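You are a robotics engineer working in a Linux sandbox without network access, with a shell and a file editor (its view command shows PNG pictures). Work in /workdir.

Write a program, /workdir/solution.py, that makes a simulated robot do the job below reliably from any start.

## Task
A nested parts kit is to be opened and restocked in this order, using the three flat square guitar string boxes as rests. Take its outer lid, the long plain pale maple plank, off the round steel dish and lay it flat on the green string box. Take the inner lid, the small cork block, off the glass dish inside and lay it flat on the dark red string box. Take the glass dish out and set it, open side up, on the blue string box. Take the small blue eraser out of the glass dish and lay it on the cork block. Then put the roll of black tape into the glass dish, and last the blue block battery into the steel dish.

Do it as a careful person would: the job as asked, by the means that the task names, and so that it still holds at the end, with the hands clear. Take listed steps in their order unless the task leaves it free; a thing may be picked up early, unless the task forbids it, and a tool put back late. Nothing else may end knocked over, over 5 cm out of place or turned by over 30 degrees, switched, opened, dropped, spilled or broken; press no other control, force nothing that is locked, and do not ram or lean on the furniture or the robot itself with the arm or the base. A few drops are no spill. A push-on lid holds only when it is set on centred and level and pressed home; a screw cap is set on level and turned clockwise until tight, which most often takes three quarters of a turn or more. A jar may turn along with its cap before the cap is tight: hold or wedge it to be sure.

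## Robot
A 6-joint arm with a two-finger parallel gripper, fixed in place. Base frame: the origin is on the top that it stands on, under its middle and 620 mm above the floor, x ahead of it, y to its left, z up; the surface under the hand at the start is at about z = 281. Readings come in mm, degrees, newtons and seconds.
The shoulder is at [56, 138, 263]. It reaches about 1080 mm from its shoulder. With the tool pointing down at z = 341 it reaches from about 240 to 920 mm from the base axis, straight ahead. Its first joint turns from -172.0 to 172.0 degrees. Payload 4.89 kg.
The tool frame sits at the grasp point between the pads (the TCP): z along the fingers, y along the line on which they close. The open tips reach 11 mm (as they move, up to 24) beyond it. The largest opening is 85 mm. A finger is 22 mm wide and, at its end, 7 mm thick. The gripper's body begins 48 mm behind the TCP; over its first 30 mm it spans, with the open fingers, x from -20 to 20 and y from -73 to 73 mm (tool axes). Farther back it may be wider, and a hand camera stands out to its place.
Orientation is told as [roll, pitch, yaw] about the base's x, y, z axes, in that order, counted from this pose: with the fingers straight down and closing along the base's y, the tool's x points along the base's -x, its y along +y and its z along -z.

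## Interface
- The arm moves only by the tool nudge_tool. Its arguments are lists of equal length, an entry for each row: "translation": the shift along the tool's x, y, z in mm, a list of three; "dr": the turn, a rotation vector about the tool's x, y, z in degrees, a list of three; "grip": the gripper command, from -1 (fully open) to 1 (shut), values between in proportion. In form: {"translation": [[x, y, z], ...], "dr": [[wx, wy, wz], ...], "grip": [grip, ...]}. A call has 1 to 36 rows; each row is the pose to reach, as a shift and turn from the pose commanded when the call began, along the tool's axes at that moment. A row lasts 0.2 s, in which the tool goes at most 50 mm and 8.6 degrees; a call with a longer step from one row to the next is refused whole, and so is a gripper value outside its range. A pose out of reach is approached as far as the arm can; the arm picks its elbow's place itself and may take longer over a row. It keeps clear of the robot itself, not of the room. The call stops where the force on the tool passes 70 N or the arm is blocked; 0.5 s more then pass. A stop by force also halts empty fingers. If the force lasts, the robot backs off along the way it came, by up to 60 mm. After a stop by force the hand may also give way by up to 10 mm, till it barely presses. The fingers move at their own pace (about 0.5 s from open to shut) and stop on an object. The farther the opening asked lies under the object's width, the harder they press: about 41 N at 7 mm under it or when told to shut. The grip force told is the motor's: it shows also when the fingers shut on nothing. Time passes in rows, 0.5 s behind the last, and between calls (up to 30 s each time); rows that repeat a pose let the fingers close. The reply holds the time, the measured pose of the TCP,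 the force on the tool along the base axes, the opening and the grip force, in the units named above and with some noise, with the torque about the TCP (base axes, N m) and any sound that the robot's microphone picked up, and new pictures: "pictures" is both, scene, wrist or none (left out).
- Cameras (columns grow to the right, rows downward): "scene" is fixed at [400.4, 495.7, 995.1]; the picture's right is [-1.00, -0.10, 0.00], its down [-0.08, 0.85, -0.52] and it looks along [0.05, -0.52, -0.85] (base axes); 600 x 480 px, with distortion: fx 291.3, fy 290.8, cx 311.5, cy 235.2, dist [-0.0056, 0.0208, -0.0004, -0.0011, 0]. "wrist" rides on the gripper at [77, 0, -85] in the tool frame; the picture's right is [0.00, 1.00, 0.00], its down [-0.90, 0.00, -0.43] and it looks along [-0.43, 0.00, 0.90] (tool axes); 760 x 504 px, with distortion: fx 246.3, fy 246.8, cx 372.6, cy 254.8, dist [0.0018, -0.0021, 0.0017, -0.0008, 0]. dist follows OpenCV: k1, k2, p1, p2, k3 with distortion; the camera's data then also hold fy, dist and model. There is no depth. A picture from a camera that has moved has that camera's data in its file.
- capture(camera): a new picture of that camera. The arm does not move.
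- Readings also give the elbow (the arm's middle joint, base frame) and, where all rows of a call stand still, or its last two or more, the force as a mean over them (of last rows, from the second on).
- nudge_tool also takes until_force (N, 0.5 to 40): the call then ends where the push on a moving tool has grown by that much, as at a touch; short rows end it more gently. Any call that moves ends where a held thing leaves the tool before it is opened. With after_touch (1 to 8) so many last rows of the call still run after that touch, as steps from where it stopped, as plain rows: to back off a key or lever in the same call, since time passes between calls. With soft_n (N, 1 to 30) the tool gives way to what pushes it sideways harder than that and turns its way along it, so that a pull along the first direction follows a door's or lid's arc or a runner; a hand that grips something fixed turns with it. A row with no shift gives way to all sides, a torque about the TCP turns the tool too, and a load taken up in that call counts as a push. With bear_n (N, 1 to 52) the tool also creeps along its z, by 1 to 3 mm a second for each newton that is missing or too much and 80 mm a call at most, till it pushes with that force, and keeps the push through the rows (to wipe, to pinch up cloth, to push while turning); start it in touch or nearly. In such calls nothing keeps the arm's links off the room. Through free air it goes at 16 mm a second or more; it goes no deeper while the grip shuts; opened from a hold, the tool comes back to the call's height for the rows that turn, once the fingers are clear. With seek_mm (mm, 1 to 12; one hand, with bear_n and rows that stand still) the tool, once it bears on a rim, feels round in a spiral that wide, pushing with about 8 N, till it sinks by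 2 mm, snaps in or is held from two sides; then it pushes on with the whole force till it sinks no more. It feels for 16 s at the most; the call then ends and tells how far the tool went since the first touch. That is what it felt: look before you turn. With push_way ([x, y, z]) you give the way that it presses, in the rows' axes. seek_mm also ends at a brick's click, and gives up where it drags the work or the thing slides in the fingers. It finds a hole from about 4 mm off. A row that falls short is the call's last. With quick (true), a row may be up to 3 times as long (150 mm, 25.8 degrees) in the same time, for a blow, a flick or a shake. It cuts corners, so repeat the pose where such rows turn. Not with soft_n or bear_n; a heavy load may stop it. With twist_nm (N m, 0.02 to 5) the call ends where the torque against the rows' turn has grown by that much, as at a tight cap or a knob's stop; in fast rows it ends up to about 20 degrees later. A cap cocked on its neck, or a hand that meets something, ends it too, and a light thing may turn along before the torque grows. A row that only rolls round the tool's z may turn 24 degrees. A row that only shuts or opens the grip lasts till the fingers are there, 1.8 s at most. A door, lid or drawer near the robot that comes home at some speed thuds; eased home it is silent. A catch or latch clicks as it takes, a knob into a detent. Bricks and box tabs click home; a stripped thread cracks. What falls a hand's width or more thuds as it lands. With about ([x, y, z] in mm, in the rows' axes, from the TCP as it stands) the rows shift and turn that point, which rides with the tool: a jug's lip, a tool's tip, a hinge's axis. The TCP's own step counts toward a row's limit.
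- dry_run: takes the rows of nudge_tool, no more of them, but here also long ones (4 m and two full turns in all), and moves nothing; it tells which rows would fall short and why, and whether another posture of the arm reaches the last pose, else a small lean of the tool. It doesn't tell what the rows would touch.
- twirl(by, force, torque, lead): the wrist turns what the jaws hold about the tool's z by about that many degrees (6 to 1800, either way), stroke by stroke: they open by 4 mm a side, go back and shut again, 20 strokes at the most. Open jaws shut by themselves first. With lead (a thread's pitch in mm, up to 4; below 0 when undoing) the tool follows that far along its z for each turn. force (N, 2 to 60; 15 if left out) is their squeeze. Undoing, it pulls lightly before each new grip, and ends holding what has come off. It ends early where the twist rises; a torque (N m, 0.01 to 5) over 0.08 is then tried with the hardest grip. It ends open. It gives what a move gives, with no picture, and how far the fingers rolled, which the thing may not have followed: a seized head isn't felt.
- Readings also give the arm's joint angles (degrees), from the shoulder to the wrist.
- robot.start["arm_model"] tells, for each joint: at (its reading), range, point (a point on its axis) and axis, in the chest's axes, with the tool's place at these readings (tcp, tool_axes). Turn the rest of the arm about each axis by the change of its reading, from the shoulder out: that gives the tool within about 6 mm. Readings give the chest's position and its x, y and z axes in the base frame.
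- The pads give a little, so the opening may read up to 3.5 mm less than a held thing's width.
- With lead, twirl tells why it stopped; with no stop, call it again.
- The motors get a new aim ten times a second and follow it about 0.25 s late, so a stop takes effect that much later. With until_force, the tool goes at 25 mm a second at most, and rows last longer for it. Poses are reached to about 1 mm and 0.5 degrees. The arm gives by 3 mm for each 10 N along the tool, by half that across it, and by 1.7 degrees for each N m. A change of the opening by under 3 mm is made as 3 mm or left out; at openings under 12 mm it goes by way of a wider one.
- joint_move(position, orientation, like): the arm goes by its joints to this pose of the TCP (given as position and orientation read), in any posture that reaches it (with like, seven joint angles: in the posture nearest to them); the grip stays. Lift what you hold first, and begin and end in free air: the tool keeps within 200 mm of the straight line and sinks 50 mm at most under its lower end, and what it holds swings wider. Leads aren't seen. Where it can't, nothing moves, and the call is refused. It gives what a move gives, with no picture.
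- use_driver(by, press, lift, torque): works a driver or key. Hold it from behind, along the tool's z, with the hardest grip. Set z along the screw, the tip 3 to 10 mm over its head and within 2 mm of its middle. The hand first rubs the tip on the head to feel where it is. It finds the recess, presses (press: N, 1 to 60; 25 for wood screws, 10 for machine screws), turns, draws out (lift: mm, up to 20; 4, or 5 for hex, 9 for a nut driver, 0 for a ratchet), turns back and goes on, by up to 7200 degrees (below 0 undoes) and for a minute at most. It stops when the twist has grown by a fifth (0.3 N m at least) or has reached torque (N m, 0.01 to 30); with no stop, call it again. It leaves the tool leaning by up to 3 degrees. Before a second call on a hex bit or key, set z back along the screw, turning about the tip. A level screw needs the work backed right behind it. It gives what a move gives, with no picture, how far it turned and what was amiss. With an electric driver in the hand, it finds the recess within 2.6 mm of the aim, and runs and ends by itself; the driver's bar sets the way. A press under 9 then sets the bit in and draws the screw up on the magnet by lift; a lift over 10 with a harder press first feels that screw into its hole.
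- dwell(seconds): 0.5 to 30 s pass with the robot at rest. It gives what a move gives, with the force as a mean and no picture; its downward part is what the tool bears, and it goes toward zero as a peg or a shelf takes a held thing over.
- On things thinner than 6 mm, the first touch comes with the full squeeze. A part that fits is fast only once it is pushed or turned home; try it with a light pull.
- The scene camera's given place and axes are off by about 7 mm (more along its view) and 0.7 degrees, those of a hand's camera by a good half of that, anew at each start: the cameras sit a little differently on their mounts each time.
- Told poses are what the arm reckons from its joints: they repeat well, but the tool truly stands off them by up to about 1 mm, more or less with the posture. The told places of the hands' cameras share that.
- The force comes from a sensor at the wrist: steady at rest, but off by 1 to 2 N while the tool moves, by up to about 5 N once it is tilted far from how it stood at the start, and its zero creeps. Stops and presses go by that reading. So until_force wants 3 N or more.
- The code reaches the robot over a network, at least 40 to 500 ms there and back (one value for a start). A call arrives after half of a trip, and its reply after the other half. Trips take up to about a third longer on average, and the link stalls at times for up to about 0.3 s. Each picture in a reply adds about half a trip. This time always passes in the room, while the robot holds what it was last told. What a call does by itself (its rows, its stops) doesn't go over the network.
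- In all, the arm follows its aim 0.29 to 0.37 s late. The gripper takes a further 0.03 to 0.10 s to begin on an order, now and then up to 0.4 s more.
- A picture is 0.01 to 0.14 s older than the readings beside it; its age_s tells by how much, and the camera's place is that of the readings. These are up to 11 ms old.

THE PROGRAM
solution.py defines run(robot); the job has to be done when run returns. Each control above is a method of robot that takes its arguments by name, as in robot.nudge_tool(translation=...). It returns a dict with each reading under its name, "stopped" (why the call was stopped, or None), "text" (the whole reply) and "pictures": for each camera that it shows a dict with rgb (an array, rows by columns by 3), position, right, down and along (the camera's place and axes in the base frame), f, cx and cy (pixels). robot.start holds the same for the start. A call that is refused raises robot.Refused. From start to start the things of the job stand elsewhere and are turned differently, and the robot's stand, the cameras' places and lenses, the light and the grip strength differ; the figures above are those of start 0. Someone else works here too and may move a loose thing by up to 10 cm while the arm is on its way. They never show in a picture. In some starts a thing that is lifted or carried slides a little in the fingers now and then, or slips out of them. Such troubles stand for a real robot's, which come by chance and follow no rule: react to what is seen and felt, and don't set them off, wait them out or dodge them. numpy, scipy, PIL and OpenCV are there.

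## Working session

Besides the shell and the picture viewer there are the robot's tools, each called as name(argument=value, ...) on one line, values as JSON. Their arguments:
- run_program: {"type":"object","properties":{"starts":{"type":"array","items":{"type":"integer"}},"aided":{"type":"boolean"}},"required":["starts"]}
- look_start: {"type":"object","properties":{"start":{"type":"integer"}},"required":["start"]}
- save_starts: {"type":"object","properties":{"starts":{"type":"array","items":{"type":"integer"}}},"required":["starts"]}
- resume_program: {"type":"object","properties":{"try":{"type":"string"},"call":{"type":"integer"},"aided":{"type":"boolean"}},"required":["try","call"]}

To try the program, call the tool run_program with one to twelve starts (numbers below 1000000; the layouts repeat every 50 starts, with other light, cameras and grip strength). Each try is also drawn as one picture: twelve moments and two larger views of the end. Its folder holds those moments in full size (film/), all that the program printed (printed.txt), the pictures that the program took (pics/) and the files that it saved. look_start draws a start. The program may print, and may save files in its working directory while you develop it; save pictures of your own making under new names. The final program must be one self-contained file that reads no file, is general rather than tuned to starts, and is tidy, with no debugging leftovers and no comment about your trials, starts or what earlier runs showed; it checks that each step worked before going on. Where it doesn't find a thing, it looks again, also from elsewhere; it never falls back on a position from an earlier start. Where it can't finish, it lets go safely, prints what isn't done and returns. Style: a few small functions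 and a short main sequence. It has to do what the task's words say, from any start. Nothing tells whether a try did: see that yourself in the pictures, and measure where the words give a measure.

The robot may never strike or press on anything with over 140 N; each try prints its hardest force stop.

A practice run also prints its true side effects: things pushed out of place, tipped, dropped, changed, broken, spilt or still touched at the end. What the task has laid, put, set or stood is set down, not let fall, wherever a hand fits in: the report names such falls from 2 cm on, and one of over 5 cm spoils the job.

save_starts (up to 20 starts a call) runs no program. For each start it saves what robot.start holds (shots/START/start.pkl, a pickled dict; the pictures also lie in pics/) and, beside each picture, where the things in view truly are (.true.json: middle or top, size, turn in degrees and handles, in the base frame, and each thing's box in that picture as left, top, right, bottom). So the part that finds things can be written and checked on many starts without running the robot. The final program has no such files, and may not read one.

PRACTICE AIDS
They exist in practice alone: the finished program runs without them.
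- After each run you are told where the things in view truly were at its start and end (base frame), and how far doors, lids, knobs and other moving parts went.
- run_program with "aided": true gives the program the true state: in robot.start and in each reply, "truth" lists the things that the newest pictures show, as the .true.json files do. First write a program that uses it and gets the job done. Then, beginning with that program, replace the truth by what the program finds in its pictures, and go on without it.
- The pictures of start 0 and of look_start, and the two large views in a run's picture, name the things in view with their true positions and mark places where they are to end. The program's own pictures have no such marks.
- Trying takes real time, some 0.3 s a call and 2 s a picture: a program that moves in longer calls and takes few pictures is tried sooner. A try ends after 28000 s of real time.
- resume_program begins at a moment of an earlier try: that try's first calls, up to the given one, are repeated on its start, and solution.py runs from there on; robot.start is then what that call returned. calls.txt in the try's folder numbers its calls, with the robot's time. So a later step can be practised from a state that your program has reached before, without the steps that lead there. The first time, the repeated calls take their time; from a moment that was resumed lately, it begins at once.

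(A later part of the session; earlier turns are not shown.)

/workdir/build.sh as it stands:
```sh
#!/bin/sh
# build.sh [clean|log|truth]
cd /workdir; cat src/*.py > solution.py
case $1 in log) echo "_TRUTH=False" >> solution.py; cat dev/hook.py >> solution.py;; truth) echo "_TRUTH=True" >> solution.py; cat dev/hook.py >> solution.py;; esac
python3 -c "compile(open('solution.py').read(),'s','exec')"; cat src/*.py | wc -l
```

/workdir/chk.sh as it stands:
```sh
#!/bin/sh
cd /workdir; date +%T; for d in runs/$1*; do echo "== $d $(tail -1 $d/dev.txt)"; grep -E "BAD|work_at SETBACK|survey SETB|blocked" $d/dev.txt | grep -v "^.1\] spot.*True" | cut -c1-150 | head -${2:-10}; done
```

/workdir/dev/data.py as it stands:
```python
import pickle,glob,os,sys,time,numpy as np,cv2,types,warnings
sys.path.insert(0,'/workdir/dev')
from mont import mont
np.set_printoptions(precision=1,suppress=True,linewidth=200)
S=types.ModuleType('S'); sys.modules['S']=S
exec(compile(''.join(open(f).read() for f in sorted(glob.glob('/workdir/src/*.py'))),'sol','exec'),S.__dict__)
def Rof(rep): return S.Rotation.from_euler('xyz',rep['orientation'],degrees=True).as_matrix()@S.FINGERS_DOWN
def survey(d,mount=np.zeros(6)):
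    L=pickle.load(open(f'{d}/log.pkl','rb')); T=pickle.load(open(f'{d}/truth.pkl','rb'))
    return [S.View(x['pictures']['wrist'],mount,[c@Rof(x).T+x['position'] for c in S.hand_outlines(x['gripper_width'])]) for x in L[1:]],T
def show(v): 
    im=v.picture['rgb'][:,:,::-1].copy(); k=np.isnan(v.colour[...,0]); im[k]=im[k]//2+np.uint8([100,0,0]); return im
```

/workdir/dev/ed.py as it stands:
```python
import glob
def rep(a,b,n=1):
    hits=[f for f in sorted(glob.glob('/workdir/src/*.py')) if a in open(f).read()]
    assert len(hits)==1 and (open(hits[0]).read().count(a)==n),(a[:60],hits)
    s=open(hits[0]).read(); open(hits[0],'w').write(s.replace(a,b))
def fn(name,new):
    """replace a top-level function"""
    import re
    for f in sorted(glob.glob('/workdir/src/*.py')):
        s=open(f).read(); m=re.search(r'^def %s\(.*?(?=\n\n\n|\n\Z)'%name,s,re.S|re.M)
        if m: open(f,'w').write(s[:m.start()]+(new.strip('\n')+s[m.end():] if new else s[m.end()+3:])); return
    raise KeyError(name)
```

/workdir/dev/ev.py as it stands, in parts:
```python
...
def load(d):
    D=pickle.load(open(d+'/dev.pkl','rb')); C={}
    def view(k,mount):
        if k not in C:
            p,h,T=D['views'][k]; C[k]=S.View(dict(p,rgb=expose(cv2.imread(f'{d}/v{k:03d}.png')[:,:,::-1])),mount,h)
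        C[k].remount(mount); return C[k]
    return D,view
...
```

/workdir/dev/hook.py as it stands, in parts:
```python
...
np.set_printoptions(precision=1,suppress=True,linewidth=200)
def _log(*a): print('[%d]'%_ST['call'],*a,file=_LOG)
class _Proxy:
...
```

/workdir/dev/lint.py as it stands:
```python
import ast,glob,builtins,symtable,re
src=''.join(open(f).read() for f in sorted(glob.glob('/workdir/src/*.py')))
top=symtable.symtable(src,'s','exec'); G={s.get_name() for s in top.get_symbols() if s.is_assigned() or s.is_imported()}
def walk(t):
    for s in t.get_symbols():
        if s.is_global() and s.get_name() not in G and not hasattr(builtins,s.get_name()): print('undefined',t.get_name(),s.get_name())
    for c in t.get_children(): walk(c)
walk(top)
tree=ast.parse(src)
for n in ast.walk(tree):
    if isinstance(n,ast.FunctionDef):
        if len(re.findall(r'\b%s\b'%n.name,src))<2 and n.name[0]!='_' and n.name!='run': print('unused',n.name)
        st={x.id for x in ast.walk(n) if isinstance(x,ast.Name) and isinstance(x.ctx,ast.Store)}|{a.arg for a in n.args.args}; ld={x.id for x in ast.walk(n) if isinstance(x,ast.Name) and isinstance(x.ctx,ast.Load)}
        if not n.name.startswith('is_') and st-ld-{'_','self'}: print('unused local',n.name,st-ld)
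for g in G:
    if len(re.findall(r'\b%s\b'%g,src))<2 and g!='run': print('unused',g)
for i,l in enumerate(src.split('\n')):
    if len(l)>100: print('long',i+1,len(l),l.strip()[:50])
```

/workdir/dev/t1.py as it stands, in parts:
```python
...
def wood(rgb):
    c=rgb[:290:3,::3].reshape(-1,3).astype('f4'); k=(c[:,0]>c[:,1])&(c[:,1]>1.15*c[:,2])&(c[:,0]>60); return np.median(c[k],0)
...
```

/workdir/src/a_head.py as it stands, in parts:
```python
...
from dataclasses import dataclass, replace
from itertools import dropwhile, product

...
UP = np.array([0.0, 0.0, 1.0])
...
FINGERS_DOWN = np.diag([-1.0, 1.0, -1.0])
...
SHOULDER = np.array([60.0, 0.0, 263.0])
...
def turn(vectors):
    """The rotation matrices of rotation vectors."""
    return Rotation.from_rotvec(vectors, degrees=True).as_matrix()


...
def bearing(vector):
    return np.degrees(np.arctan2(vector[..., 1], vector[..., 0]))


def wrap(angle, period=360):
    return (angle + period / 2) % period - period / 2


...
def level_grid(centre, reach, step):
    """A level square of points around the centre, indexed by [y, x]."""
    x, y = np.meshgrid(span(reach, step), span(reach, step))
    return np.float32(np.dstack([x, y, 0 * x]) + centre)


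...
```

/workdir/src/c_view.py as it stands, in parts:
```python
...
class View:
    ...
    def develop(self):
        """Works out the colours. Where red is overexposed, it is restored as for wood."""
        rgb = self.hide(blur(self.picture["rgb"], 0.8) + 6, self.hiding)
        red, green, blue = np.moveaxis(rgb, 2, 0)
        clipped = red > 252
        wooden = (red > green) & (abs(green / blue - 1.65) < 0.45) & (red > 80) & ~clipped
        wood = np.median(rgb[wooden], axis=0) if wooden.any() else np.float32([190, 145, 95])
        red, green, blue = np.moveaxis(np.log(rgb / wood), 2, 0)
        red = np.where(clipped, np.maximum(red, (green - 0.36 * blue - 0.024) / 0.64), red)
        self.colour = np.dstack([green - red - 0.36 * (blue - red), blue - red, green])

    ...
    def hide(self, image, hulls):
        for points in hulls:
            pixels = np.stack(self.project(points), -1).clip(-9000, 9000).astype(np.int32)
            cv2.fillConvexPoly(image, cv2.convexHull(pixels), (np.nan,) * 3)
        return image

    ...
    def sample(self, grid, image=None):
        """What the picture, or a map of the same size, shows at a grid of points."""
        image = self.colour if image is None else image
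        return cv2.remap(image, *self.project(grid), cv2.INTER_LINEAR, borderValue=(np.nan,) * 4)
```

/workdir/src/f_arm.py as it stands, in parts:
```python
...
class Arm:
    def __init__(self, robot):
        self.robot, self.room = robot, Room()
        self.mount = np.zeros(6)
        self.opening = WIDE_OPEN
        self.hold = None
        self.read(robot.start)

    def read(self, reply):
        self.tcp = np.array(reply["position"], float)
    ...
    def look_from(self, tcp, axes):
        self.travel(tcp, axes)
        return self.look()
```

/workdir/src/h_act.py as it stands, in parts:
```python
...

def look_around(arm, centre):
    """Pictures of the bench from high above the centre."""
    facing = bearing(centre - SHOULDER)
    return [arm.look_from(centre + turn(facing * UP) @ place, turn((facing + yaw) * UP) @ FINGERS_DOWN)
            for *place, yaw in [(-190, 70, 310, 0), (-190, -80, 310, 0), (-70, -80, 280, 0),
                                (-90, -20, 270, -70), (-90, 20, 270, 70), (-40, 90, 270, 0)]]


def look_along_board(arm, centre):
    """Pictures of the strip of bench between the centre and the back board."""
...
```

```bash
cd /workdir/dev && python3 - <<'E'
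from cal import *
R=[]
for d in sorted(glob.glob('/workdir/runs/01[0-8]*')):
    try: vs,c,P=load(d)
    except Exception: continue
    g=S.level_grid(c,200,4); v=vs[-1]
    px=v.sample(g,v.hide(np.float32(v.picture['rgb'])+6,v.hiding)).reshape(-1,3); px=px[np.isfinite(px[:,0])]
    R.append((np.median(px[:,1]/px[:,2]),np.median(px[:,0]/px[:,1]),np.median(px[:,1]),d[-11:]))
R.sort()
for r in R[:4]+R[-4:]: print('%.2f %.2f %.0f %s'%r)
a=np.array([r[:3] for r in R]); print(len(a),a.mean(0).round(2).tolist(),a.std(0).round(3).tolist(),a.min(0),a.max(0))
E
R="017_start35 018_start31 017_start20 018_start13 017_start50 018_start22"; echo cool dark; GAIN="(.62,.7,.78)" OMP_NUM_THREADS=1 python3 ev.py - $R | grep -v "battery.*(26"
```

```text
1.35 1.23 158 012_start18
1.35 1.23 167 012_start34
1.35 1.23 172 017_start34
1.36 1.22 181 017_start50
1.52 1.22 160 /011_start1
1.53 1.28 148 017_start51
1.53 1.28 148 016_start51
1.61 1.37 174 017_start35
43 [1.4299999475479126, 1.2300000190734863, 156.99000549316406] [0.05000000074505806, 0.03799999877810478, 15.968999862670898] [  1.3   1.2 127.3] [  1.6   1.4 192.6]
cool dark
battery      1 n4   score min 0.51 (018_start22 176) med 0.81  err mean 1.3 max 1.9 yaw 4.2  t 0.3 FP 0.00
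battery      2 n11  score min 0.56 (018_start31 221) med 0.68  err mean 1.2 max 2.4 yaw 8.9  t 1.4 FP 0.00
battery      3 n6   score min 0.41 (017_start35 48) med 0.53  err mean 1.3 max 3.6 yaw 9.7  t 3.9 FP 0.00
blue box     1 n6   score min 1.22 (017_start20 111) med 1.23  err mean 0.8 max 1.7 yaw 0.5  t 0.1 FP 0.00
blue box     2 n12  score min 1.06 (017_start35 215) med 1.11  err mean 0.8 max 1.9 yaw 0.6  t 0.1 FP 0.00
blue box     3 n6   score min 0.57 (017_start50 48) med 0.71  err mean 1.4 max 2.2 yaw 0.5  t 1.0 FP 0.00
cork block   1 n12  score min 0.70 (017_start50 105) med 0.96  err mean 1.2 max 2.3 yaw 2.0  t 0.1 FP 0.00
cork block   2 n30  score min 0.25 (018_start22 209) med 1.07  err mean 1.0 max 2.1 yaw 2.2  t 0.2 FP 0.00
eraser       1 n6   score min 1.24 (017_start35 139) med 1.30  err mean 0.9 max 1.9 yaw 1.0  t 0.1 FP 0.00
eraser       2 n18  score min 1.30 (018_start22 209) med 1.35  err mean 0.7 max 1.7 yaw 1.5  t 0.3 FP 0.00
glass dish   1 n14  score min 0.11 (017_start35 110) med 0.24  err mean 1.2 max 3.1 yaw 0.0  t 0.0 FP 0.00
glass dish   2 n33  score min 0.23 (018_start31 130) med 0.37  err mean 0.8 max 2.0 yaw 0.0  t 0.0 FP 0.00
green box    1 n6   score min 0.53 (017_start50 89) med 1.11  err mean 1.1 max 2.1 yaw 0.5  t 0.1 FP 0.00
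green box    2 n24  score min 0.70 (018_start13 195) med 0.92  err mean 1.0 max 2.2 yaw 0.8  t 0.1 FP 0.00
green box    3 n6   score min 0.85 (017_start35 48) med 0.94  err mean 1.1 max 1.7 yaw 0.7  t 1.0 FP 0.00
maple plank  1 n6   score min 0.83 (018_start13 58) med 0.87  err mean 0.9 max 1.6 yaw 0.3  t 0.3 FP 0.00
maple plank  2 n20  score min 0.63 (017_start20 75) med 0.77  err mean 1.0 max 2.3 yaw 0.5  t 0.3 FP 0.00
maple plank  3 n12  score min 0.65 (017_start35 13) med 0.76  err mean 0.9 max 1.7 yaw 0.2  t 0.9 FP 0.00
red box      1 n6   score min 1.13 (017_start20 88) med 1.27  err mean 0.8 max 1.5 yaw 0.5  t 0.1 FP 0.00
red box      2 n12  score min 1.21 (018_start31 229) med 1.29  err mean 0.9 max 1.4 yaw 0.6  t 0.1 FP 0.00
red box      3 n6   score min 0.83 (017_start35 48) med 0.87  err mean 1.1 max 2.4 yaw 1.1  t 1.0 FP 0.00
steel dish   1 n6   score min 0.97 (018_start13 181) med 1.05  err mean 1.3 max 2.2 yaw 0.0  t 0.0 FP 0.00
steel dish   2 n6   score min 1.06 (017_start35 203) med 1.13  err mean 0.9 max 1.3 yaw 0.0  t 0.1 FP 0.00
steel dish   3 n6   score min 0.49 (017_start35 48) med 0.60  err mean 1.5 max 2.3 yaw 0.0  t 0.5 FP 0.00
tape         1 n6   score min 0.69 (018_start22 151) med 0.72  err mean 1.9 max 4.0 yaw 0.0  t 0.1 FP 0.00
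tape         2 n18  score min 0.47 (018_start31 196) med 0.57  err mean 1.0 max 2.0 yaw 0.0  t 0.6 FP 0.00
tape         3 n6   score min 0.40 (018_start13 48) med 0.54  err mean 1.2 max 2.1 yaw 0.0  t 1.8 FP 0.00
```

```bash
cd /workdir/dev && python3 - <<'E'
from ed import *
rep('''(abs(green / blue - 1.65) < 0.45) & (red > 80) & ~clipped
''','''(green > 1.2 * blue) & (green < 2.1 * blue) & (red > 80) & ~clipped
''')
rep('''it is restored as for wood.''','''it is restored as for pale wood.''')
rep('from itertools import dropwhile, product','from itertools import cycle, dropwhile, product')
rep('''        self.hold = None
        self.read(robot.start)
''','''        self.hold = None
        self.outlooks = cycle([0, 25, -25])
        self.read(robot.start)
''')
fn('look_around','''
def look_around(arm, centre):
    """Pictures of the bench from high above the centre, each time from other places."""
    facing, change = turn(bearing(centre - SHOULDER) * UP), next(arm.outlooks)
    stations = [(-190, 70, 310, 0), (-190, -80, 310, 0), (-70, -80, 280, 0),
                (-90, -20, 270, -70), (-90, 20, 270, 70), (-40, 90, 270, 0)]
    return [arm.look_from(centre + facing @ place, facing @ turn(yaw * UP) @ FINGERS_DOWN)
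            for *place, yaw in stations + change * np.array([1, 0, 1, 1])]
''')
fn('wrap','')
s=open('hook.py').read(); s=s.replace("def _log(*a)","def wrap(angle, period=360): return (angle + period / 2) % period - period / 2\ndef _log(*a)"); open('hook.py','w').write(s)
s=open('data.py').read(); s=s.replace("def Rof(","S.wrap=lambda angle, period=360: (angle + period / 2) % period - period / 2\ndef Rof("); open('data.py','w').write(s)
E
cd .. && ./build.sh log && python3 dev/lint.py
```

```text
1206
undefined top self
long 125 101 return ramp(blue - 0.1 * light, 0.25, 0.42) * ramp
long 182 101 under = x * heading(np.arange(0, 360, 7.5)) if sel
long 669 101 self.axes = Rotation.from_euler("xyz", reply["orie
long 816 106 twists = span(180, 10) if thing.bore else span(np.
long 845 101 gap = np.minimum(room.gap(points + (1 - min(3, tar
long 1175 101 if target.foot is None or (apart(thing.foot, targe
```

run_program(starts=[14,36], aided=true)

```text
start 14: the program ran to its end; ended at 438 s after 215 calls; force stops 0; side effects: none; picture: runs/019_start14/film.png
truly, at the start (base frame, mm): maple blank middle [680.0, 200.0, 342.0], turned 180.0 degrees; green string box middle [673.0, 0.0, 286.0], turned 140.0 degrees; red string box middle [733.0, 357.0, 286.0], turned 66.0 degrees; glass dish middle [680.0, 200.0, 307.0], turned 180.0 degrees; blue string box middle [515.0, 294.0, 286.0], turned -121.0 degrees; black insulating tape middle [909.0, 166.0, 290.0], turned -178.0 degrees; block battery middle [910.0, -61.0, 305.0], turned 130.0 degrees; steel parts dish middle [680.0, 200.0, 302.0], turned 180.0 degrees; kitchen scale tare button middle [305.0, 86.0, 300.0], slid to -0.0 (shut 0.0, open 2.0); kitchen scale middle [360.0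, 0.0, 290.0], turned 180.0 degrees; lab beaker middle [515.0, -70.0, 329.0], turned 180.0 degrees
truly, at the end (base frame, mm): maple blank middle [675.0, -1.0, 301.0], turned 171.0 degrees; green string box middle [673.0, 0.0, 285.0], turned 140.0 degrees; cork sanding block middle [733.0, 357.0, 296.0], turned -165.0 degrees; red string box middle [733.0, 357.0, 286.0], turned 66.0 degrees; glass dish middle [515.0, 291.0, 302.0], turned -180.0 degrees; blue string box middle [515.0, 294.0, 286.0], turned -121.0 degrees; blue fret eraser middle [733.0, 356.0, 304.0], turned 180.0 degrees; black insulating tape middle [517.0, 296.0, 303.0], turned -144.0 degrees; block battery middle [679.0, 199.0, 319.0], turned 86.0 degrees; steel parts dish middle [680.0, 200.0, 302.0], turned 180.0 degrees; kitchen scale tare button middle [305.0, 86.0, 300.0], slid to -0.0 (shut 0.0, open 2.0); kitchen scale middle [360.0, 0.0, 290.0], turned 180.0 degrees
truly, parts that move: kitchen scale tare button slides from 0 (shut) to 2 (open) mm: -0 at the start, -0 to -0 on the way, -0 at the end; white jig wire turns from -8 (shut) to 22 (open) degrees: 12 at the start, 12 to 12 on the way, 12 at the end; red pliers handle turns from 0 (shut) to 32 (open) degrees: -0 at the start, -0 to -0 on the way, -0 at the end

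start 36: the program ran to its end; ended at 497 s after 231 calls; force stops 0; side effects: none; picture: runs/019_start36/film.png
truly, at the start (base frame, mm): maple blank middle [680.0, 150.0, 342.0], turned 180.0 degrees; green string box middle [729.0, -30.0, 286.0], turned -34.0 degrees; red string box middle [526.0, 338.0, 286.0], turned -127.0 degrees; glass dish middle [680.0, 150.0, 307.0], turned 180.0 degrees; blue string box middle [476.0, 178.0, 286.0], turned 78.0 degrees; black insulating tape middle [968.0, -27.0, 290.0], turned 114.0 degrees; block battery middle [1052.0, -6.0, 305.0], turned -179.0 degrees; steel parts dish middle [680.0, 150.0, 302.0], turned 180.0 degrees; kitchen scale tare button middle [305.0, 36.0, 300.0], slid to -0.0 (shut 0.0, open 2.0); kitchen scale middle [360.0, -50.0, 290.0], turned 180.0 degrees; lab beaker middle [515.0, -120.0, 329.0], turned 180.0 degrees
truly, at the end (base frame, mm): maple blank middle [731.0, -29.0, 301.0], turned 177.0 degrees; green string box middle [729.0, -30.0, 285.0], turned -34.0 degrees; cork sanding block middle [526.0, 338.0, 296.0], turned -165.0 degrees; red string box middle [526.0, 338.0, 286.0], turned -127.0 degrees; glass dish middle [476.0, 179.0, 302.0], turned -180.0 degrees; blue string box middle [476.0, 178.0, 286.0], turned 78.0 degrees; blue fret eraser middle [526.0, 339.0, 304.0], turned -165.0 degrees; black insulating tape middle [478.0, 176.0, 303.0], turned 133.0 degrees; block battery middle [678.0, 151.0, 319.0], turned 179.0 degrees; steel parts dish middle [680.0, 150.0, 302.0], turned 180.0 degrees; kitchen scale tare button middle [305.0, 36.0, 300.0], slid to -0.0 (shut 0.0, open 2.0); kitchen scale middle [360.0, -50.0, 290.0], turned 180.0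 degrees; lab beaker middle [515.0, -120.0, 329.0], turned 180.0 degrees
truly, parts that move: kitchen scale tare button slides from 0 (shut) to 2 (open) mm: -0 at the start, -0 to -0 on the way, -0 at the end; white jig wire turns from -8 (shut) to 22 (open) degrees: 12 at the start, 12 to 12 on the way, 12 at the end; red pliers handle turns from 0 (shut) to 32 (open) degrees: -0 at the start, -0 to -0 on the way, -0 at the end
```

run_program(starts=[37,38,39,25,57,58,26,54,62,68,73,83], aided=true)

```text
start 37: the program ran to its end; ended at 535 s after 252 calls; force stops 0; side effects: none; picture: runs/020_start37/film.png
truly, at the start (base frame, mm): maple blank middle [250.0, -680.0, 342.0], turned 90.0 degrees; green string box middle [71.0, -793.0, 286.0], turned -55.0 degrees; red string box middle [460.0, -657.0, 286.0], turned -6.0 degrees; glass dish middle [250.0, -680.0, 307.0], turned 90.0 degrees; blue string box middle [379.0, -492.0, 286.0], turned -130.0 degrees; black insulating tape middle [211.0, -833.0, 290.0], turned 177.0 degrees; block battery middle [93.0, -894.0, 305.0], turned -4.0 degrees; steel parts dish middle [250.0, -680.0, 302.0], turned 90.0 degrees; kitchen scale tare button middle [136.0, -305.0, 300.0], slid to -0.0 (shut 0.0, open 2.0); kitchen scale middle [50.0, -360.0, 290.0], turned 90.0 degrees; lab beaker middle [-20.0, -515.0, 329.0], turned 90.0 degrees
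truly, at the end (base frame, mm): maple blank middle [70.0, -793.0, 301.0], turned 66.0 degrees; green string box middle [71.0, -793.0, 286.0], turned -55.0 degrees; cork sanding block middle [459.0, -658.0, 296.0], turned 105.0 degrees; red string box middle [460.0, -657.0, 286.0], turned -6.0 degrees; glass dish middle [379.0, -493.0, 302.0], turned 90.0 degrees; blue string box middle [379.0, -492.0, 286.0], turned -130.0 degrees; blue fret eraser middle [459.0, -657.0, 304.0], turned 105.0 degrees; black insulating tape middle [382.0, -495.0, 303.0], turned -151.0 degrees; block battery middle [249.0, -678.0, 319.0], turned 91.0 degrees; steel parts dish middle [250.0, -680.0, 302.0], turned 90.0 degrees; kitchen scale tare button middle [136.0, -305.0, 300.0], slid to -0.0 (shut 0.0, open 2.0)
truly, parts that move: kitchen scale tare button slides from 0 (shut) to 2 (open) mm: -0 at the start, -0 to -0 on the way, -0 at the end; red pliers handle turns from 0 (shut) to 32 (open) degrees: -0 at the start, -0 to -0 on the way, -0 at the end; white jig wire turns from -8 (shut) to 22 (open) degrees: 12 at the start, 12 to 12 on the way, 12 at the end
Setback: the fingers met something on their way to the battery.
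Setback: the fingers met something on their way to the battery.
Setback: the fingers met something on their way to the battery.

start 38: the program ran to its end; ended at 528 s after 227 calls; force stops 0; side effects: none; picture: runs/020_start38/film.png
truly, at the start (base frame, mm): maple blank middle [250.0, -680.0, 342.0], turned 90.0 degrees; green string box middle [-18.0, -676.0, 286.0], turned -119.0 degrees; red string box middle [399.0, -585.0, 286.0], turned -12.0 degrees; glass dish middle [250.0, -680.0, 307.0], turned 90.0 degrees; blue string box middle [294.0, -384.0, 286.0], turned -72.0 degrees; black insulating tape middle [62.0, -846.0, 290.0], turned 16.0 degrees; block battery middle [232.0, -981.0, 305.0], turned -82.0 degrees; steel parts dish middle [250.0, -680.0, 302.0], turned 90.0 degrees; kitchen scale tare button middle [136.0, -305.0, 300.0], slid to -0.0 (shut 0.0, open 2.0); kitchen scale middle [50.0, -360.0, 290.0], turned 90.0 degrees
truly, at the end (base frame, mm): maple blank middle [15.0, -679.0, 301.0], turned 69.0 degrees; green string box middle [13.0, -676.0, 286.0], turned -119.0 degrees; cork sanding block middle [400.0, -585.0, 296.0], turned 105.0 degrees; red string box middle [399.0, -585.0, 286.0], turned -12.0 degrees; glass dish middle [294.0, -386.0, 302.0], turned 105.0 degrees; blue string box middle [294.0, -384.0, 286.0], turned -72.0 degrees; blue fret eraser middle [401.0, -585.0, 304.0], turned 105.0 degrees; black insulating tape middle [291.0, -384.0, 303.0], turned 16.0 degrees; block battery middle [251.0, -678.0, 319.0], turned -80.0 degrees; steel parts dish middle [250.0, -680.0, 302.0], turned 90.0 degrees; kitchen scale tare button middle [136.0, -305.0, 300.0], slid to -0.0 (shut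 0.0, open 2.0); kitchen scale middle [50.0, -360.0, 290.0], turned 90.0 degrees; lab beaker middle [-20.0, -515.0, 329.0], turned 90.0 degrees
truly, parts that move: kitchen scale tare button slides from 0 (shut) to 2 (open) mm: -0 at the start, -0 to -0 on the way, -0 at the end; red pliers handle turns from 0 (shut) to 32 (open) degrees: -0 at the start, -0 to -0 on the way, -0 at the end; white jig wire turns from -8 (shut) to 22 (open) degrees: 12 at the start, 12 to 12 on the way, 12 at the end
Setback: the cork block slipped out of the fingers.

start 39: the program ran to its end; ended at 456 s after 213 calls; force stops 0; side effects: none; picture: runs/020_start39/film.png
truly, at the start (base frame, mm): maple blank middle [680.0, 200.0, 342.0], turned 180.0 degrees; green string box middle [728.0, 45.0, 286.0], turned 82.0 degrees; red string box middle [744.0, 405.0, 286.0], turned -13.0 degrees; glass dish middle [680.0, 200.0, 307.0], turned 180.0 degrees; blue string box middle [438.0, 211.0, 286.0], turned -75.0 degrees; black insulating tape middle [895.0, 37.0, 290.0], turned -44.0 degrees; block battery middle [1012.0, 16.0, 305.0], turned 40.0 degrees; steel parts dish middle [680.0, 200.0, 302.0], turned 180.0 degrees; kitchen scale tare button middle [305.0, 86.0, 300.0], slid to -0.0 (shut 0.0, open 2.0); kitchen scale middle [360.0, 0.0, 290.0], turned 180.0 degrees; lab beaker middle [515.0, -70.0, 329.0], turned 180.0 degrees
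truly, at the end (base frame, mm): maple blank middle [728.0, 45.0, 301.0], turned -153.0 degrees; green string box middle [728.0, 45.0, 285.0], turned 83.0 degrees; cork sanding block middle [744.0, 405.0, 296.0], turned -166.0 degrees; red string box middle [744.0, 405.0, 286.0], turned -13.0 degrees; glass dish middle [439.0, 213.0, 302.0], turned -179.0 degrees; blue string box middle [438.0, 211.0, 286.0], turned -75.0 degrees; blue fret eraser middle [743.0, 406.0, 304.0], turned -165.0 degrees; black insulating tape middle [439.0, 209.0, 303.0], turned -26.0 degrees; block battery middle [683.0, 201.0, 319.0], turned 97.0 degrees; steel parts dish middle [680.0, 200.0, 302.0], turned -180.0 degrees; kitchen scale tare button middle [305.0, 86.0, 300.0], slid to -0.0 (shut 0.0, open 2.0); kitchen scale middle [360.0, 0.0, 290.0], turned 180.0 degrees; lab beaker middle [515.0, -70.0, 329.0], turned 180.0 degrees
truly, parts that move: kitchen scale tare button slides from 0 (shut) to 2 (open) mm: -0 at the start, -0 to -0 on the way, -0 at the end; red pliers handle turns from 0 (shut) to 32 (open) degrees: -0 at the start, -0 to -0 on the way, -0 at the end; white jig wire turns from -8 (shut) to 22 (open) degrees: 12 at the start, 12 to 12 on the way, 12 at the end

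start 25: the program ran to its end; ended at 450 s after 226 calls; force stops 0; side effects: none; picture: runs/020_start25/film.png
truly, at the start (base frame, mm): maple blank middle [339.0, 622.0, 342.0], turned -135.0 degrees; green string box middle [505.0, 438.0, 286.0], turned -52.0 degrees; red string box middle [263.0, 803.0, 286.0], turned -58.0 degrees; glass dish middle [339.0, 622.0, 307.0], turned -135.0 degrees; blue string box middle [106.0, 638.0, 286.0], turned -55.0 degrees; black insulating tape middle [500.0, 750.0, 290.0], turned 42.0 degrees; steel parts dish middle [339.0, 622.0, 302.0], turned -135.0 degrees; kitchen scale tare button middle [155.0, 276.0, 300.0], slid to -0.0 (shut 0.0, open 2.0); kitchen scale middle [255.0, 255.0, 290.0], turned -135.0 degrees; lab beaker middle [414.0, 315.0, 329.0], turned -135.0 degrees
truly, at the end (base frame, mm): maple blank middle [496.0, 447.0, 301.0], turned -159.0 degrees; cork sanding block middle [263.0, 802.0, 296.0], turned -135.0 degrees; red string box middle [263.0, 803.0, 286.0], turned -58.0 degrees; glass dish middle [107.0, 638.0, 302.0], turned -104.0 degrees; blue string box middle [106.0, 638.0, 286.0], turned -55.0 degrees; blue fret eraser middle [262.0, 802.0, 304.0], turned -104.0 degrees; black insulating tape middle [102.0, 642.0, 303.0], turned 111.0 degrees; block battery middle [748.0, 952.0, 305.0], turned -74.0 degrees; steel parts dish middle [339.0, 622.0, 302.0], turned -135.0 degrees; spare machine head middle [577.0, 880.0, 297.0], turned 165.0 degrees; spare control knob middle [636.0, 778.0, 288.0], turned -135.0 degrees; spare control knob middle [617.0, 741.0, 288.0], turned -135.0 degrees; spare control knob middle [580.0, 721.0, 288.0], turned -135.0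 degrees; white jig wire middle [539.0, 965.0, 300.0], turned to 12.0 degrees (shut -8.0, open 22.0); red pliers handle middle [662.0, 886.0, 285.0], turned to -0.0 degrees (shut 0.0, open 32.0); red pliers middle [677.0, 878.0, 285.0], turned -143.0 degrees
truly, parts that move: kitchen scale tare button slides from 0 (shut) to 2 (open) mm: -0 at the start, -0 to -0 on the way, -0 at the end; red pliers handle turns from 0 (shut) to 32 (open) degrees: -0 at the start, -0 to -0 on the way, -0 at the end; white jig wire turns from -8 (shut) to 22 (open) degrees: 12 at the start, 12 to 12 on the way, 12 at the end
Setback: the battery is out of reach.
Setback: the battery is out of reach.
Setback: the battery is out of reach.
Setback: the battery is out of reach.
Setback: the battery is out of reach.
Setback: the battery is out of reach.
Setback: the battery is out of reach.
Setback: the battery is out of reach.
Setback: the battery is out of reach.
Setback: the battery is out of reach.
Setback: the battery is out of reach.
Setback: the battery is out of reach.
Setback: the battery is out of reach.
Setback: the battery is out of reach.
Not done: the battery was not seen to rest on the steel dish.

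start 57: the program ran to its end; ended at 438 s after 213 calls; force stops 0; side effects: none; picture: runs/020_start57/film.png
truly, at the start (base frame, mm): maple blank middle [680.0, 200.0, 342.0], turned 180.0 degrees; green string box middle [716.0, 45.0, 286.0], turned -33.0 degrees; red string box middle [671.0, 373.0, 286.0], turned 94.0 degrees; glass dish middle [680.0, 200.0, 307.0], turned 180.0 degrees; blue string box middle [363.0, 285.0, 286.0], turned 177.0 degrees; black insulating tape middle [856.0, 11.0, 290.0], turned -77.0 degrees; block battery middle [926.0, 28.0, 305.0], turned 20.0 degrees; steel parts dish middle [680.0, 200.0, 302.0], turned 180.0 degrees; kitchen scale tare button middle [305.0, 86.0, 300.0], slid to -0.0 (shut 0.0, open 2.0); kitchen scale middle [360.0, 0.0, 290.0], turned 180.0 degrees
truly, at the end (base frame, mm): maple blank middle [716.0, 44.0, 301.0], turned -162.0 degrees; green string box middle [716.0, 45.0, 285.0], turned -33.0 degrees; cork sanding block middle [672.0, 372.0, 296.0], turned -165.0 degrees; red string box middle [671.0, 373.0, 286.0], turned 94.0 degrees; glass dish middle [366.0, 285.0, 302.0], turned -151.0 degrees; blue string box middle [363.0, 285.0, 286.0], turned 177.0 degrees; blue fret eraser middle [671.0, 371.0, 304.0], turned -150.0 degrees; black insulating tape middle [363.0, 280.0, 303.0], turned -52.0 degrees; block battery middle [681.0, 199.0, 319.0], turned 84.0 degrees; steel parts dish middle [680.0, 200.0, 302.0], turned 180.0 degrees; kitchen scale tare button middle [305.0, 86.0, 300.0], slid to -0.0 (shut 0.0, open 2.0); kitchen scale middle [360.0, 0.0, 290.0], turned 180.0 degrees
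truly, parts that move: kitchen scale tare button slides from 0 (shut) to 2 (open) mm: -0 at the start, -0 to -0 on the way, -0 at the end; white jig wire turns from -8 (shut) to 22 (open) degrees: 12 at the start, 12 to 12 on the way, 12 at the end; red pliers handle turns from 0 (shut) to 32 (open) degrees: -0 at the start, -0 to -0 on the way, -0 at the end

start 58: the program ran to its end; ended at 493 s after 230 calls; force stops 0; side effects: none; picture: runs/020_start58/film.png
truly, at the start (base frame, mm): maple blank middle [250.0, -680.0, 342.0], turned 90.0 degrees; green string box middle [21.0, -641.0, 286.0], turned 66.0 degrees; red string box middle [439.0, -677.0, 286.0], turned 161.0 degrees; glass dish middle [250.0, -680.0, 307.0], turned 90.0 degrees; blue string box middle [289.0, -536.0, 286.0], turned -95.0 degrees; black insulating tape middle [-7.0, -914.0, 290.0], turned -134.0 degrees; block battery middle [116.0, -804.0, 305.0], turned -128.0 degrees; steel parts dish middle [250.0, -680.0, 302.0], turned 90.0 degrees; kitchen scale tare button middle [136.0, -305.0, 300.0], slid to -0.0 (shut 0.0, open 2.0); kitchen scale middle [50.0, -360.0, 290.0], turned 90.0 degrees
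truly, at the end (base frame, mm): maple blank middle [21.0, -643.0, 301.0], turned 66.0 degrees; green string box middle [21.0, -641.0, 286.0], turned 66.0 degrees; cork sanding block middle [439.0, -678.0, 296.0], turned 104.0 degrees; red string box middle [439.0, -677.0, 286.0], turned 161.0 degrees; glass dish middle [291.0, -535.0, 302.0], turned 135.0 degrees; blue string box middle [289.0, -536.0, 286.0], turned -95.0 degrees; blue fret eraser middle [439.0, -676.0, 304.0], turned 121.0 degrees; black insulating tape middle [286.0, -532.0, 303.0], turned -111.0 degrees; block battery middle [249.0, -679.0, 319.0], turned -86.0 degrees; steel parts dish middle [250.0, -680.0, 302.0], turned 90.0 degrees; kitchen scale tare button middle [136.0, -305.0, 300.0], slid to -0.0 (shut 0.0, open 2.0); kitchen scale middle [50.0, -360.0, 290.0], turned 90.0 degrees; lab beaker middle [-20.0, -515.0, 329.0], turned 90.0 degrees
truly, parts that move: kitchen scale tare button slides from 0 (shut) to 2 (open) mm: -0 at the start, -0 to -0 on the way, -0 at the end; red pliers handle turns from 0 (shut) to 32 (open) degrees: -0 at the start, -0 to -0 on the way, -0 at the end; white jig wire turns from -8 (shut) to 22 (open) degrees: 12 at the start, 12 to 12 on the way, 12 at the end

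start 26: the program ran to its end; ended at 489 s after 231 calls; force stops 0; side effects: none; picture: runs/020_start26/film.png
truly, at the start (base frame, mm): maple blank middle [339.0, 622.0, 342.0], turned -135.0 degrees; green string box middle [635.0, 538.0, 286.0], turned 46.0 degrees; red string box middle [268.0, 780.0, 286.0], turned -80.0 degrees; glass dish middle [339.0, 622.0, 307.0], turned -135.0 degrees; blue string box middle [126.0, 687.0, 286.0], turned -7.0 degrees; black insulating tape middle [669.0, 686.0, 290.0], turned -125.0 degrees; block battery middle [580.0, 664.0, 305.0], turned 149.0 degrees; steel parts dish middle [339.0, 622.0, 302.0], turned -135.0 degrees; lab beaker middle [414.0, 315.0, 329.0], turned -135.0 degrees; kitchen scale middle [255.0, 255.0, 290.0], turned -135.0 degrees; kitchen scale tare button middle [155.0, 277.0, 300.0], slid to -0.0 (shut 0.0, open 2.0)
truly, at the end (base frame, mm): maple blank middle [619.0, 551.0, 301.0], turned -147.0 degrees; green string box middle [635.0, 538.0, 285.0], turned 46.0 degrees; cork sanding block middle [268.0, 781.0, 296.0], turned -120.0 degrees; red string box middle [268.0, 780.0, 286.0], turned -80.0 degrees; glass dish middle [125.0, 686.0, 302.0], turned -89.0 degrees; blue string box middle [126.0, 687.0, 286.0], turned -7.0 degrees; blue fret eraser middle [266.0, 780.0, 304.0], turned -103.0 degrees; black insulating tape middle [121.0, 687.0, 303.0], turned -48.0 degrees; block battery middle [340.0, 622.0, 319.0], turned 140.0 degrees; steel parts dish middle [339.0, 622.0, 302.0], turned -135.0 degrees
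truly, parts that move: kitchen scale tare button slides from 0 (shut) to 2 (open) mm: -0 at the start, -0 to -0 on the way, -0 at the end; white jig wire turns from -8 (shut) to 22 (open) degrees: 12 at the start, 12 to 12 on the way, 12 at the end; red pliers handle turns from 0 (shut) to 32 (open) degrees: -0 at the start, -0 to -0 on the way, -0 at the end

start 54: the program ran to its end; ended at 494 s after 212 calls; force stops 0; side effects: none; picture: runs/020_start54/film.png
truly, at the start (base frame, mm): maple blank middle [680.0, 150.0, 342.0], turned 180.0 degrees; green string box middle [771.0, -131.0, 286.0], turned -102.0 degrees; red string box middle [731.0, 307.0, 286.0], turned 40.0 degrees; glass dish middle [680.0, 150.0, 307.0], turned 180.0 degrees; blue string box middle [429.0, 345.0, 286.0], turned 83.0 degrees; black insulating tape middle [831.0, -9.0, 290.0], turned 86.0 degrees; block battery middle [926.0, -66.0, 305.0], turned 5.0 degrees; steel parts dish middle [680.0, 150.0, 302.0], turned 180.0 degrees; kitchen scale tare button middle [305.0, 36.0, 300.0], slid to -0.0 (shut 0.0, open 2.0); kitchen scale middle [360.0, -50.0, 290.0], turned 180.0 degrees
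truly, at the end (base frame, mm): maple blank middle [776.0, -108.0, 301.0], turned 171.0 degrees; green string box middle [771.0, -132.0, 285.0], turned -102.0 degrees; cork sanding block middle [733.0, 307.0, 296.0], turned 180.0 degrees; red string box middle [731.0, 307.0, 286.0], turned 40.0 degrees; glass dish middle [428.0, 346.0, 302.0], turned -154.0 degrees; blue string box middle [429.0, 345.0, 286.0], turned 83.0 degrees; blue fret eraser middle [732.0, 308.0, 304.0], turned -154.0 degrees; black insulating tape middle [429.0, 342.0, 303.0], turned 117.0 degrees; block battery middle [681.0, 150.0, 319.0], turned 78.0 degrees; steel parts dish middle [680.0, 150.0, 302.0], turned 180.0 degrees
truly, parts that move: kitchen scale tare button slides from 0 (shut) to 2 (open) mm: -0 at the start, -0 to -0 on the way, -0 at the end; white jig wire turns from -8 (shut) to 22 (open) degrees: 12 at the start, 12 to 12 on the way, 12 at the end; red pliers handle turns from 0 (shut) to 32 (open) degrees: -0 at the start, -0 to -0 on the way, -0 at the end

start 62: the program ran to its end; ended at 434 s after 212 calls; force stops 0; side effects: none; picture: runs/020_start62/film.png
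truly, at the start (base frame, mm): maple blank middle [680.0, 150.0, 342.0], turned 180.0 degrees; green string box middle [583.0, -6.0, 286.0], turned -10.0 degrees; red string box middle [735.0, 308.0, 286.0], turned 46.0 degrees; glass dish middle [680.0, 150.0, 307.0], turned 180.0 degrees; blue string box middle [456.0, 261.0, 286.0], turned -37.0 degrees; black insulating tape middle [798.0, 13.0, 290.0], turned -104.0 degrees; block battery middle [905.0, 4.0, 305.0], turned -48.0 degrees; steel parts dish middle [680.0, 150.0, 302.0], turned 180.0 degrees; kitchen scale tare button middle [305.0, 36.0, 300.0], slid to -0.0 (shut 0.0, open 2.0); kitchen scale middle [360.0, -50.0, 290.0], turned 180.0 degrees; lab beaker middle [515.0, -120.0, 329.0], turned 180.0 degrees
truly, at the end (base frame, mm): maple blank middle [582.0, -6.0, 301.0], turned 129.0 degrees; green string box middle [583.0, -6.0, 285.0], turned -10.0 degrees; cork sanding block middle [737.0, 308.0, 296.0], turned 180.0 degrees; red string box middle [735.0, 308.0, 286.0], turned 46.0 degrees; glass dish middle [454.0, 261.0, 302.0], turned -120.0 degrees; blue string box middle [456.0, 261.0, 286.0], turned -37.0 degrees; blue fret eraser middle [736.0, 308.0, 304.0], turned -164.0 degrees; black insulating tape middle [455.0, 257.0, 303.0], turned -81.0 degrees; block battery middle [678.0, 149.0, 319.0], turned -5.0 degrees; steel parts dish middle [680.0, 150.0, 302.0], turned 180.0 degrees; kitchen scale tare button middle [305.0, 36.0, 300.0], slid to -0.0 (shut 0.0, open 2.0)
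truly, parts that move: kitchen scale tare button slides from 0 (shut) to 2 (open) mm: -0 at the start, -0 to -0 on the way, -0 at the end; red pliers handle turns from 0 (shut) to 32 (open) degrees: -0 at the start, -0 to -0 on the way, -0 at the end; white jig wire turns from -8 (shut) to 22 (open) degrees: 12 at the start, 12 to 12 on the way, 12 at the end

start 68: the program ran to its end; ended at 506 s after 231 calls; force stops 0; side effects: none; picture: runs/020_start68/film.png
truly, at the start (base frame, mm): maple blank middle [250.0, -680.0, 342.0], turned 90.0 degrees; green string box middle [22.0, -692.0, 286.0], turned 129.0 degrees; red string box middle [440.0, -583.0, 286.0], turned -79.0 degrees; glass dish middle [250.0, -680.0, 307.0], turned 90.0 degrees; blue string box middle [333.0, -395.0, 286.0], turned 5.0 degrees; black insulating tape middle [45.0, -1005.0, 290.0], turned -151.0 degrees; block battery middle [-4.0, -924.0, 305.0], turned 61.0 degrees; steel parts dish middle [250.0, -680.0, 302.0], turned 90.0 degrees; kitchen scale tare button middle [136.0, -305.0, 300.0], slid to -0.0 (shut 0.0, open 2.0); kitchen scale middle [50.0, -360.0, 290.0], turned 90.0 degrees; lab beaker middle [-20.0, -515.0, 329.0], turned 90.0 degrees
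truly, at the end (base frame, mm): maple blank middle [23.0, -694.0, 301.0], turned 66.0 degrees; green string box middle [22.0, -692.0, 286.0], turned 129.0 degrees; cork sanding block middle [439.0, -584.0, 296.0], turned 105.0 degrees; red string box middle [440.0, -583.0, 286.0], turned -79.0 degrees; glass dish middle [331.0, -396.0, 302.0], turned 44.0 degrees; blue string box middle [333.0, -395.0, 286.0], turned 5.0 degrees; blue fret eraser middle [439.0, -585.0, 304.0], turned 74.0 degrees; black insulating tape middle [335.0, -393.0, 303.0], turned -147.0 degrees; block battery middle [249.0, -681.0, 319.0], turned 84.0 degrees; steel parts dish middle [250.0, -680.0, 302.0], turned 90.0 degrees; kitchen scale tare button middle [136.0, -305.0, 300.0], slid to -0.0 (shut 0.0, open 2.0); kitchen scale middle [50.0, -360.0, 290.0], turned 90.0 degrees; lab beaker middle [-20.0, -515.0, 329.0], turned 90.0 degrees
truly, parts that move: kitchen scale tare button slides from 0 (shut) to 2 (open) mm: -0 at the start, -0 to -0 on the way, -0 at the end; red pliers handle turns from 0 (shut) to 32 (open) degrees: -0 at the start, -0 to -0 on the way, -0 at the end; white jig wire turns from -8 (shut) to 22 (open) degrees: 12 at the start, 12 to 12 on the way, 12 at the end

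start 73: the program ran to its end; ended at 539 s after 230 calls; force stops 0; side effects: none; picture: runs/020_start73/film.png
truly, at the start (base frame, mm): maple blank middle [680.0, 200.0, 342.0], turned 180.0 degrees; green string box middle [774.0, -82.0, 286.0], turned 172.0 degrees; red string box middle [721.0, 401.0, 286.0], turned 162.0 degrees; glass dish middle [680.0, 200.0, 307.0], turned 180.0 degrees; blue string box middle [505.0, 376.0, 286.0], turned 97.0 degrees; black insulating tape middle [907.0, -15.0, 290.0], turned -113.0 degrees; block battery middle [844.0, 28.0, 305.0], turned 53.0 degrees; steel parts dish middle [680.0, 200.0, 302.0], turned 180.0 degrees; kitchen scale tare button middle [305.0, 86.0, 300.0], slid to -0.0 (shut 0.0, open 2.0); kitchen scale middle [360.0, 0.0, 290.0], turned 180.0 degrees; lab beaker middle [515.0, -70.0, 329.0], turned 180.0 degrees
truly, at the end (base frame, mm): maple blank middle [771.0, -58.0, 301.0], turned 168.0 degrees; cork sanding block middle [722.0, 401.0, 296.0], turned 180.0 degrees; red string box middle [721.0, 401.0, 286.0], turned 162.0 degrees; glass dish middle [507.0, 373.0, 302.0], turned -166.0 degrees; blue string box middle [505.0, 376.0, 286.0], turned 97.0 degrees; blue fret eraser middle [721.0, 401.0, 304.0], turned -166.0 degrees; black insulating tape middle [506.0, 377.0, 303.0], turned -9.0 degrees; block battery middle [681.0, 199.0, 319.0], turned 53.0 degrees; steel parts dish middle [680.0, 200.0, 302.0], turned -180.0 degrees; kitchen scale tare button middle [305.0, 86.0, 300.0], slid to -0.0 (shut 0.0, open 2.0)
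truly, parts that move: kitchen scale tare button slides from 0 (shut) to 2 (open) mm: -0 at the start, -0 to -0 on the way, -0 at the end; red pliers handle turns from 0 (shut) to 32 (open) degrees: -0 at the start, -0 to -0 on the way, -0 at the end; white jig wire turns from -8 (shut) to 22 (open) degrees: 12 at the start, 12 to 12 on the way, 12 at the end

start 83: the program ran to its end; ended at 515 s after 254 calls; force stops 0; side effects: none; picture: runs/020_start83/film.png
truly, at the start (base frame, mm): maple blank middle [680.0, 200.0, 342.0], turned 180.0 degrees; green string box middle [874.0, -62.0, 286.0], turned -57.0 degrees; red string box middle [666.0, 353.0, 286.0], turned -107.0 degrees; glass dish middle [680.0, 200.0, 307.0], turned 180.0 degrees; blue string box middle [518.0, 228.0, 286.0], turned 126.0 degrees; black insulating tape middle [862.0, 119.0, 290.0], turned 82.0 degrees; block battery middle [1001.0, -8.0, 305.0], turned -177.0 degrees; steel parts dish middle [680.0, 200.0, 302.0], turned 180.0 degrees; lab beaker middle [515.0, -70.0, 329.0], turned 180.0 degrees; kitchen scale middle [360.0, 0.0, 290.0], turned 180.0 degrees; kitchen scale tare button middle [305.0, 86.0, 300.0], slid to -0.0 (shut 0.0, open 2.0)
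truly, at the end (base frame, mm): maple blank middle [843.0, -33.0, 301.0], turned 168.0 degrees; green string box middle [842.0, -40.0, 285.0], turned -62.0 degrees; cork sanding block middle [667.0, 352.0, 296.0], turned -165.0 degrees; red string box middle [666.0, 353.0, 286.0], turned -107.0 degrees; glass dish middle [519.0, 226.0, 302.0], turned 180.0 degrees; blue string box middle [518.0, 228.0, 286.0], turned 126.0 degrees; blue fret eraser middle [667.0, 352.0, 304.0], turned -165.0 degrees; black insulating tape middle [516.0, 230.0, 303.0], turned 87.0 degrees; block battery middle [681.0, 201.0, 319.0], turned 154.0 degrees; steel parts dish middle [680.0, 200.0, 302.0], turned 180.0 degrees; kitchen scale tare button middle [305.0, 86.0, 300.0], slid to -0.0 (shut 0.0, open 2.0); kitchen scale middle [360.0, 0.0, 290.0], turned 180.0 degrees; lab beaker middle [515.0, -70.0, 329.0], turned 180.0 degrees
truly, parts that move: kitchen scale tare button slides from 0 (shut) to 2 (open) mm: -0 at the start, -0 to -0 on the way, -0 at the end; white jig wire turns from -8 (shut) to 22 (open) degrees: 12 at the start, 12 to 12 on the way, 12 at the end; red pliers handle turns from 0 (shut) to 32 (open) degrees: -0 at the start, -0 to -0 on the way, -0 at the end
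Setback: the fingers missed the tape.
```

```bash
cd /workdir && ./chk.sh 019; ./chk.sh 020 8
```

```text
03:10:15
== runs/019_start14 [215] end clock 437.9 real 549
[104] spot glass dish 1 False 0.14 [678.6 197.9 293.8] 0 (84, 84, 24) err [-1.4 -1.1 -1.2] yaw 0 tilt 0 BAD
[177] spot battery 1 True 0.89 [911.6 -65.4 279.8] 311 (26, 17, 45) err [ 1.6 -4.4 -1.2] yaw 1 tilt 0 BAD
== runs/019_start36 [231] end clock 497.0 real 617
03:10:15
== runs/020_start25 [226] end clock 449.8 real 903
[173] work_at SETBACK the battery is out of reach
[177] work_at SETBACK the battery is out of reach
[181] work_at SETBACK the battery is out of reach
[185] work_at SETBACK the battery is out of reach
[189] work_at SETBACK the battery is out of reach
[193] work_at SETBACK the battery is out of reach
[197] work_at SETBACK the battery is out of reach
[201] work_at SETBACK the battery is out of reach
== runs/020_start26 [231] end clock 488.9 real 987
== runs/020_start37 [252] end clock 534.9 real 1047
[181] work_at SETBACK the fingers met something on their way to the battery
[194] work_at SETBACK the fingers met something on their way to the battery
[207] work_at SETBACK the fingers met something on their way to the battery
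== runs/020_start38 [227] end clock 528.3 real 1017
[109] work_at SETBACK the cork block slipped out of the fingers
== runs/020_start39 [213] end clock 455.7 real 947
== runs/020_start54 [212] end clock 493.8 real 948
== runs/020_start57 [213] end clock 437.7 real 899
[13] spot maple plank 6 True 0.74 [690.8 199.3 331. ] -0 (300, 70, 22) err [10.8 -0.7  0. ] yaw -0 tilt 0 BAD
== runs/020_start58 [230] end clock 492.5 real 978
== runs/020_start62 [212] end clock 433.9 real 914
== runs/020_start68 [231] end clock 505.5 real 960
== runs/020_start73 [230] end clock 539.2 real 1013
[192] spot battery 1 True 0.76 [848.6  31.4 281.2] 51 (26, 17, 45) err [4.6 3.4 0.2] yaw -2 tilt 0 BAD
== runs/020_start83 [254] end clock 515.1 real 1017
[183] work_at SETBACK the fingers missed the tape
```

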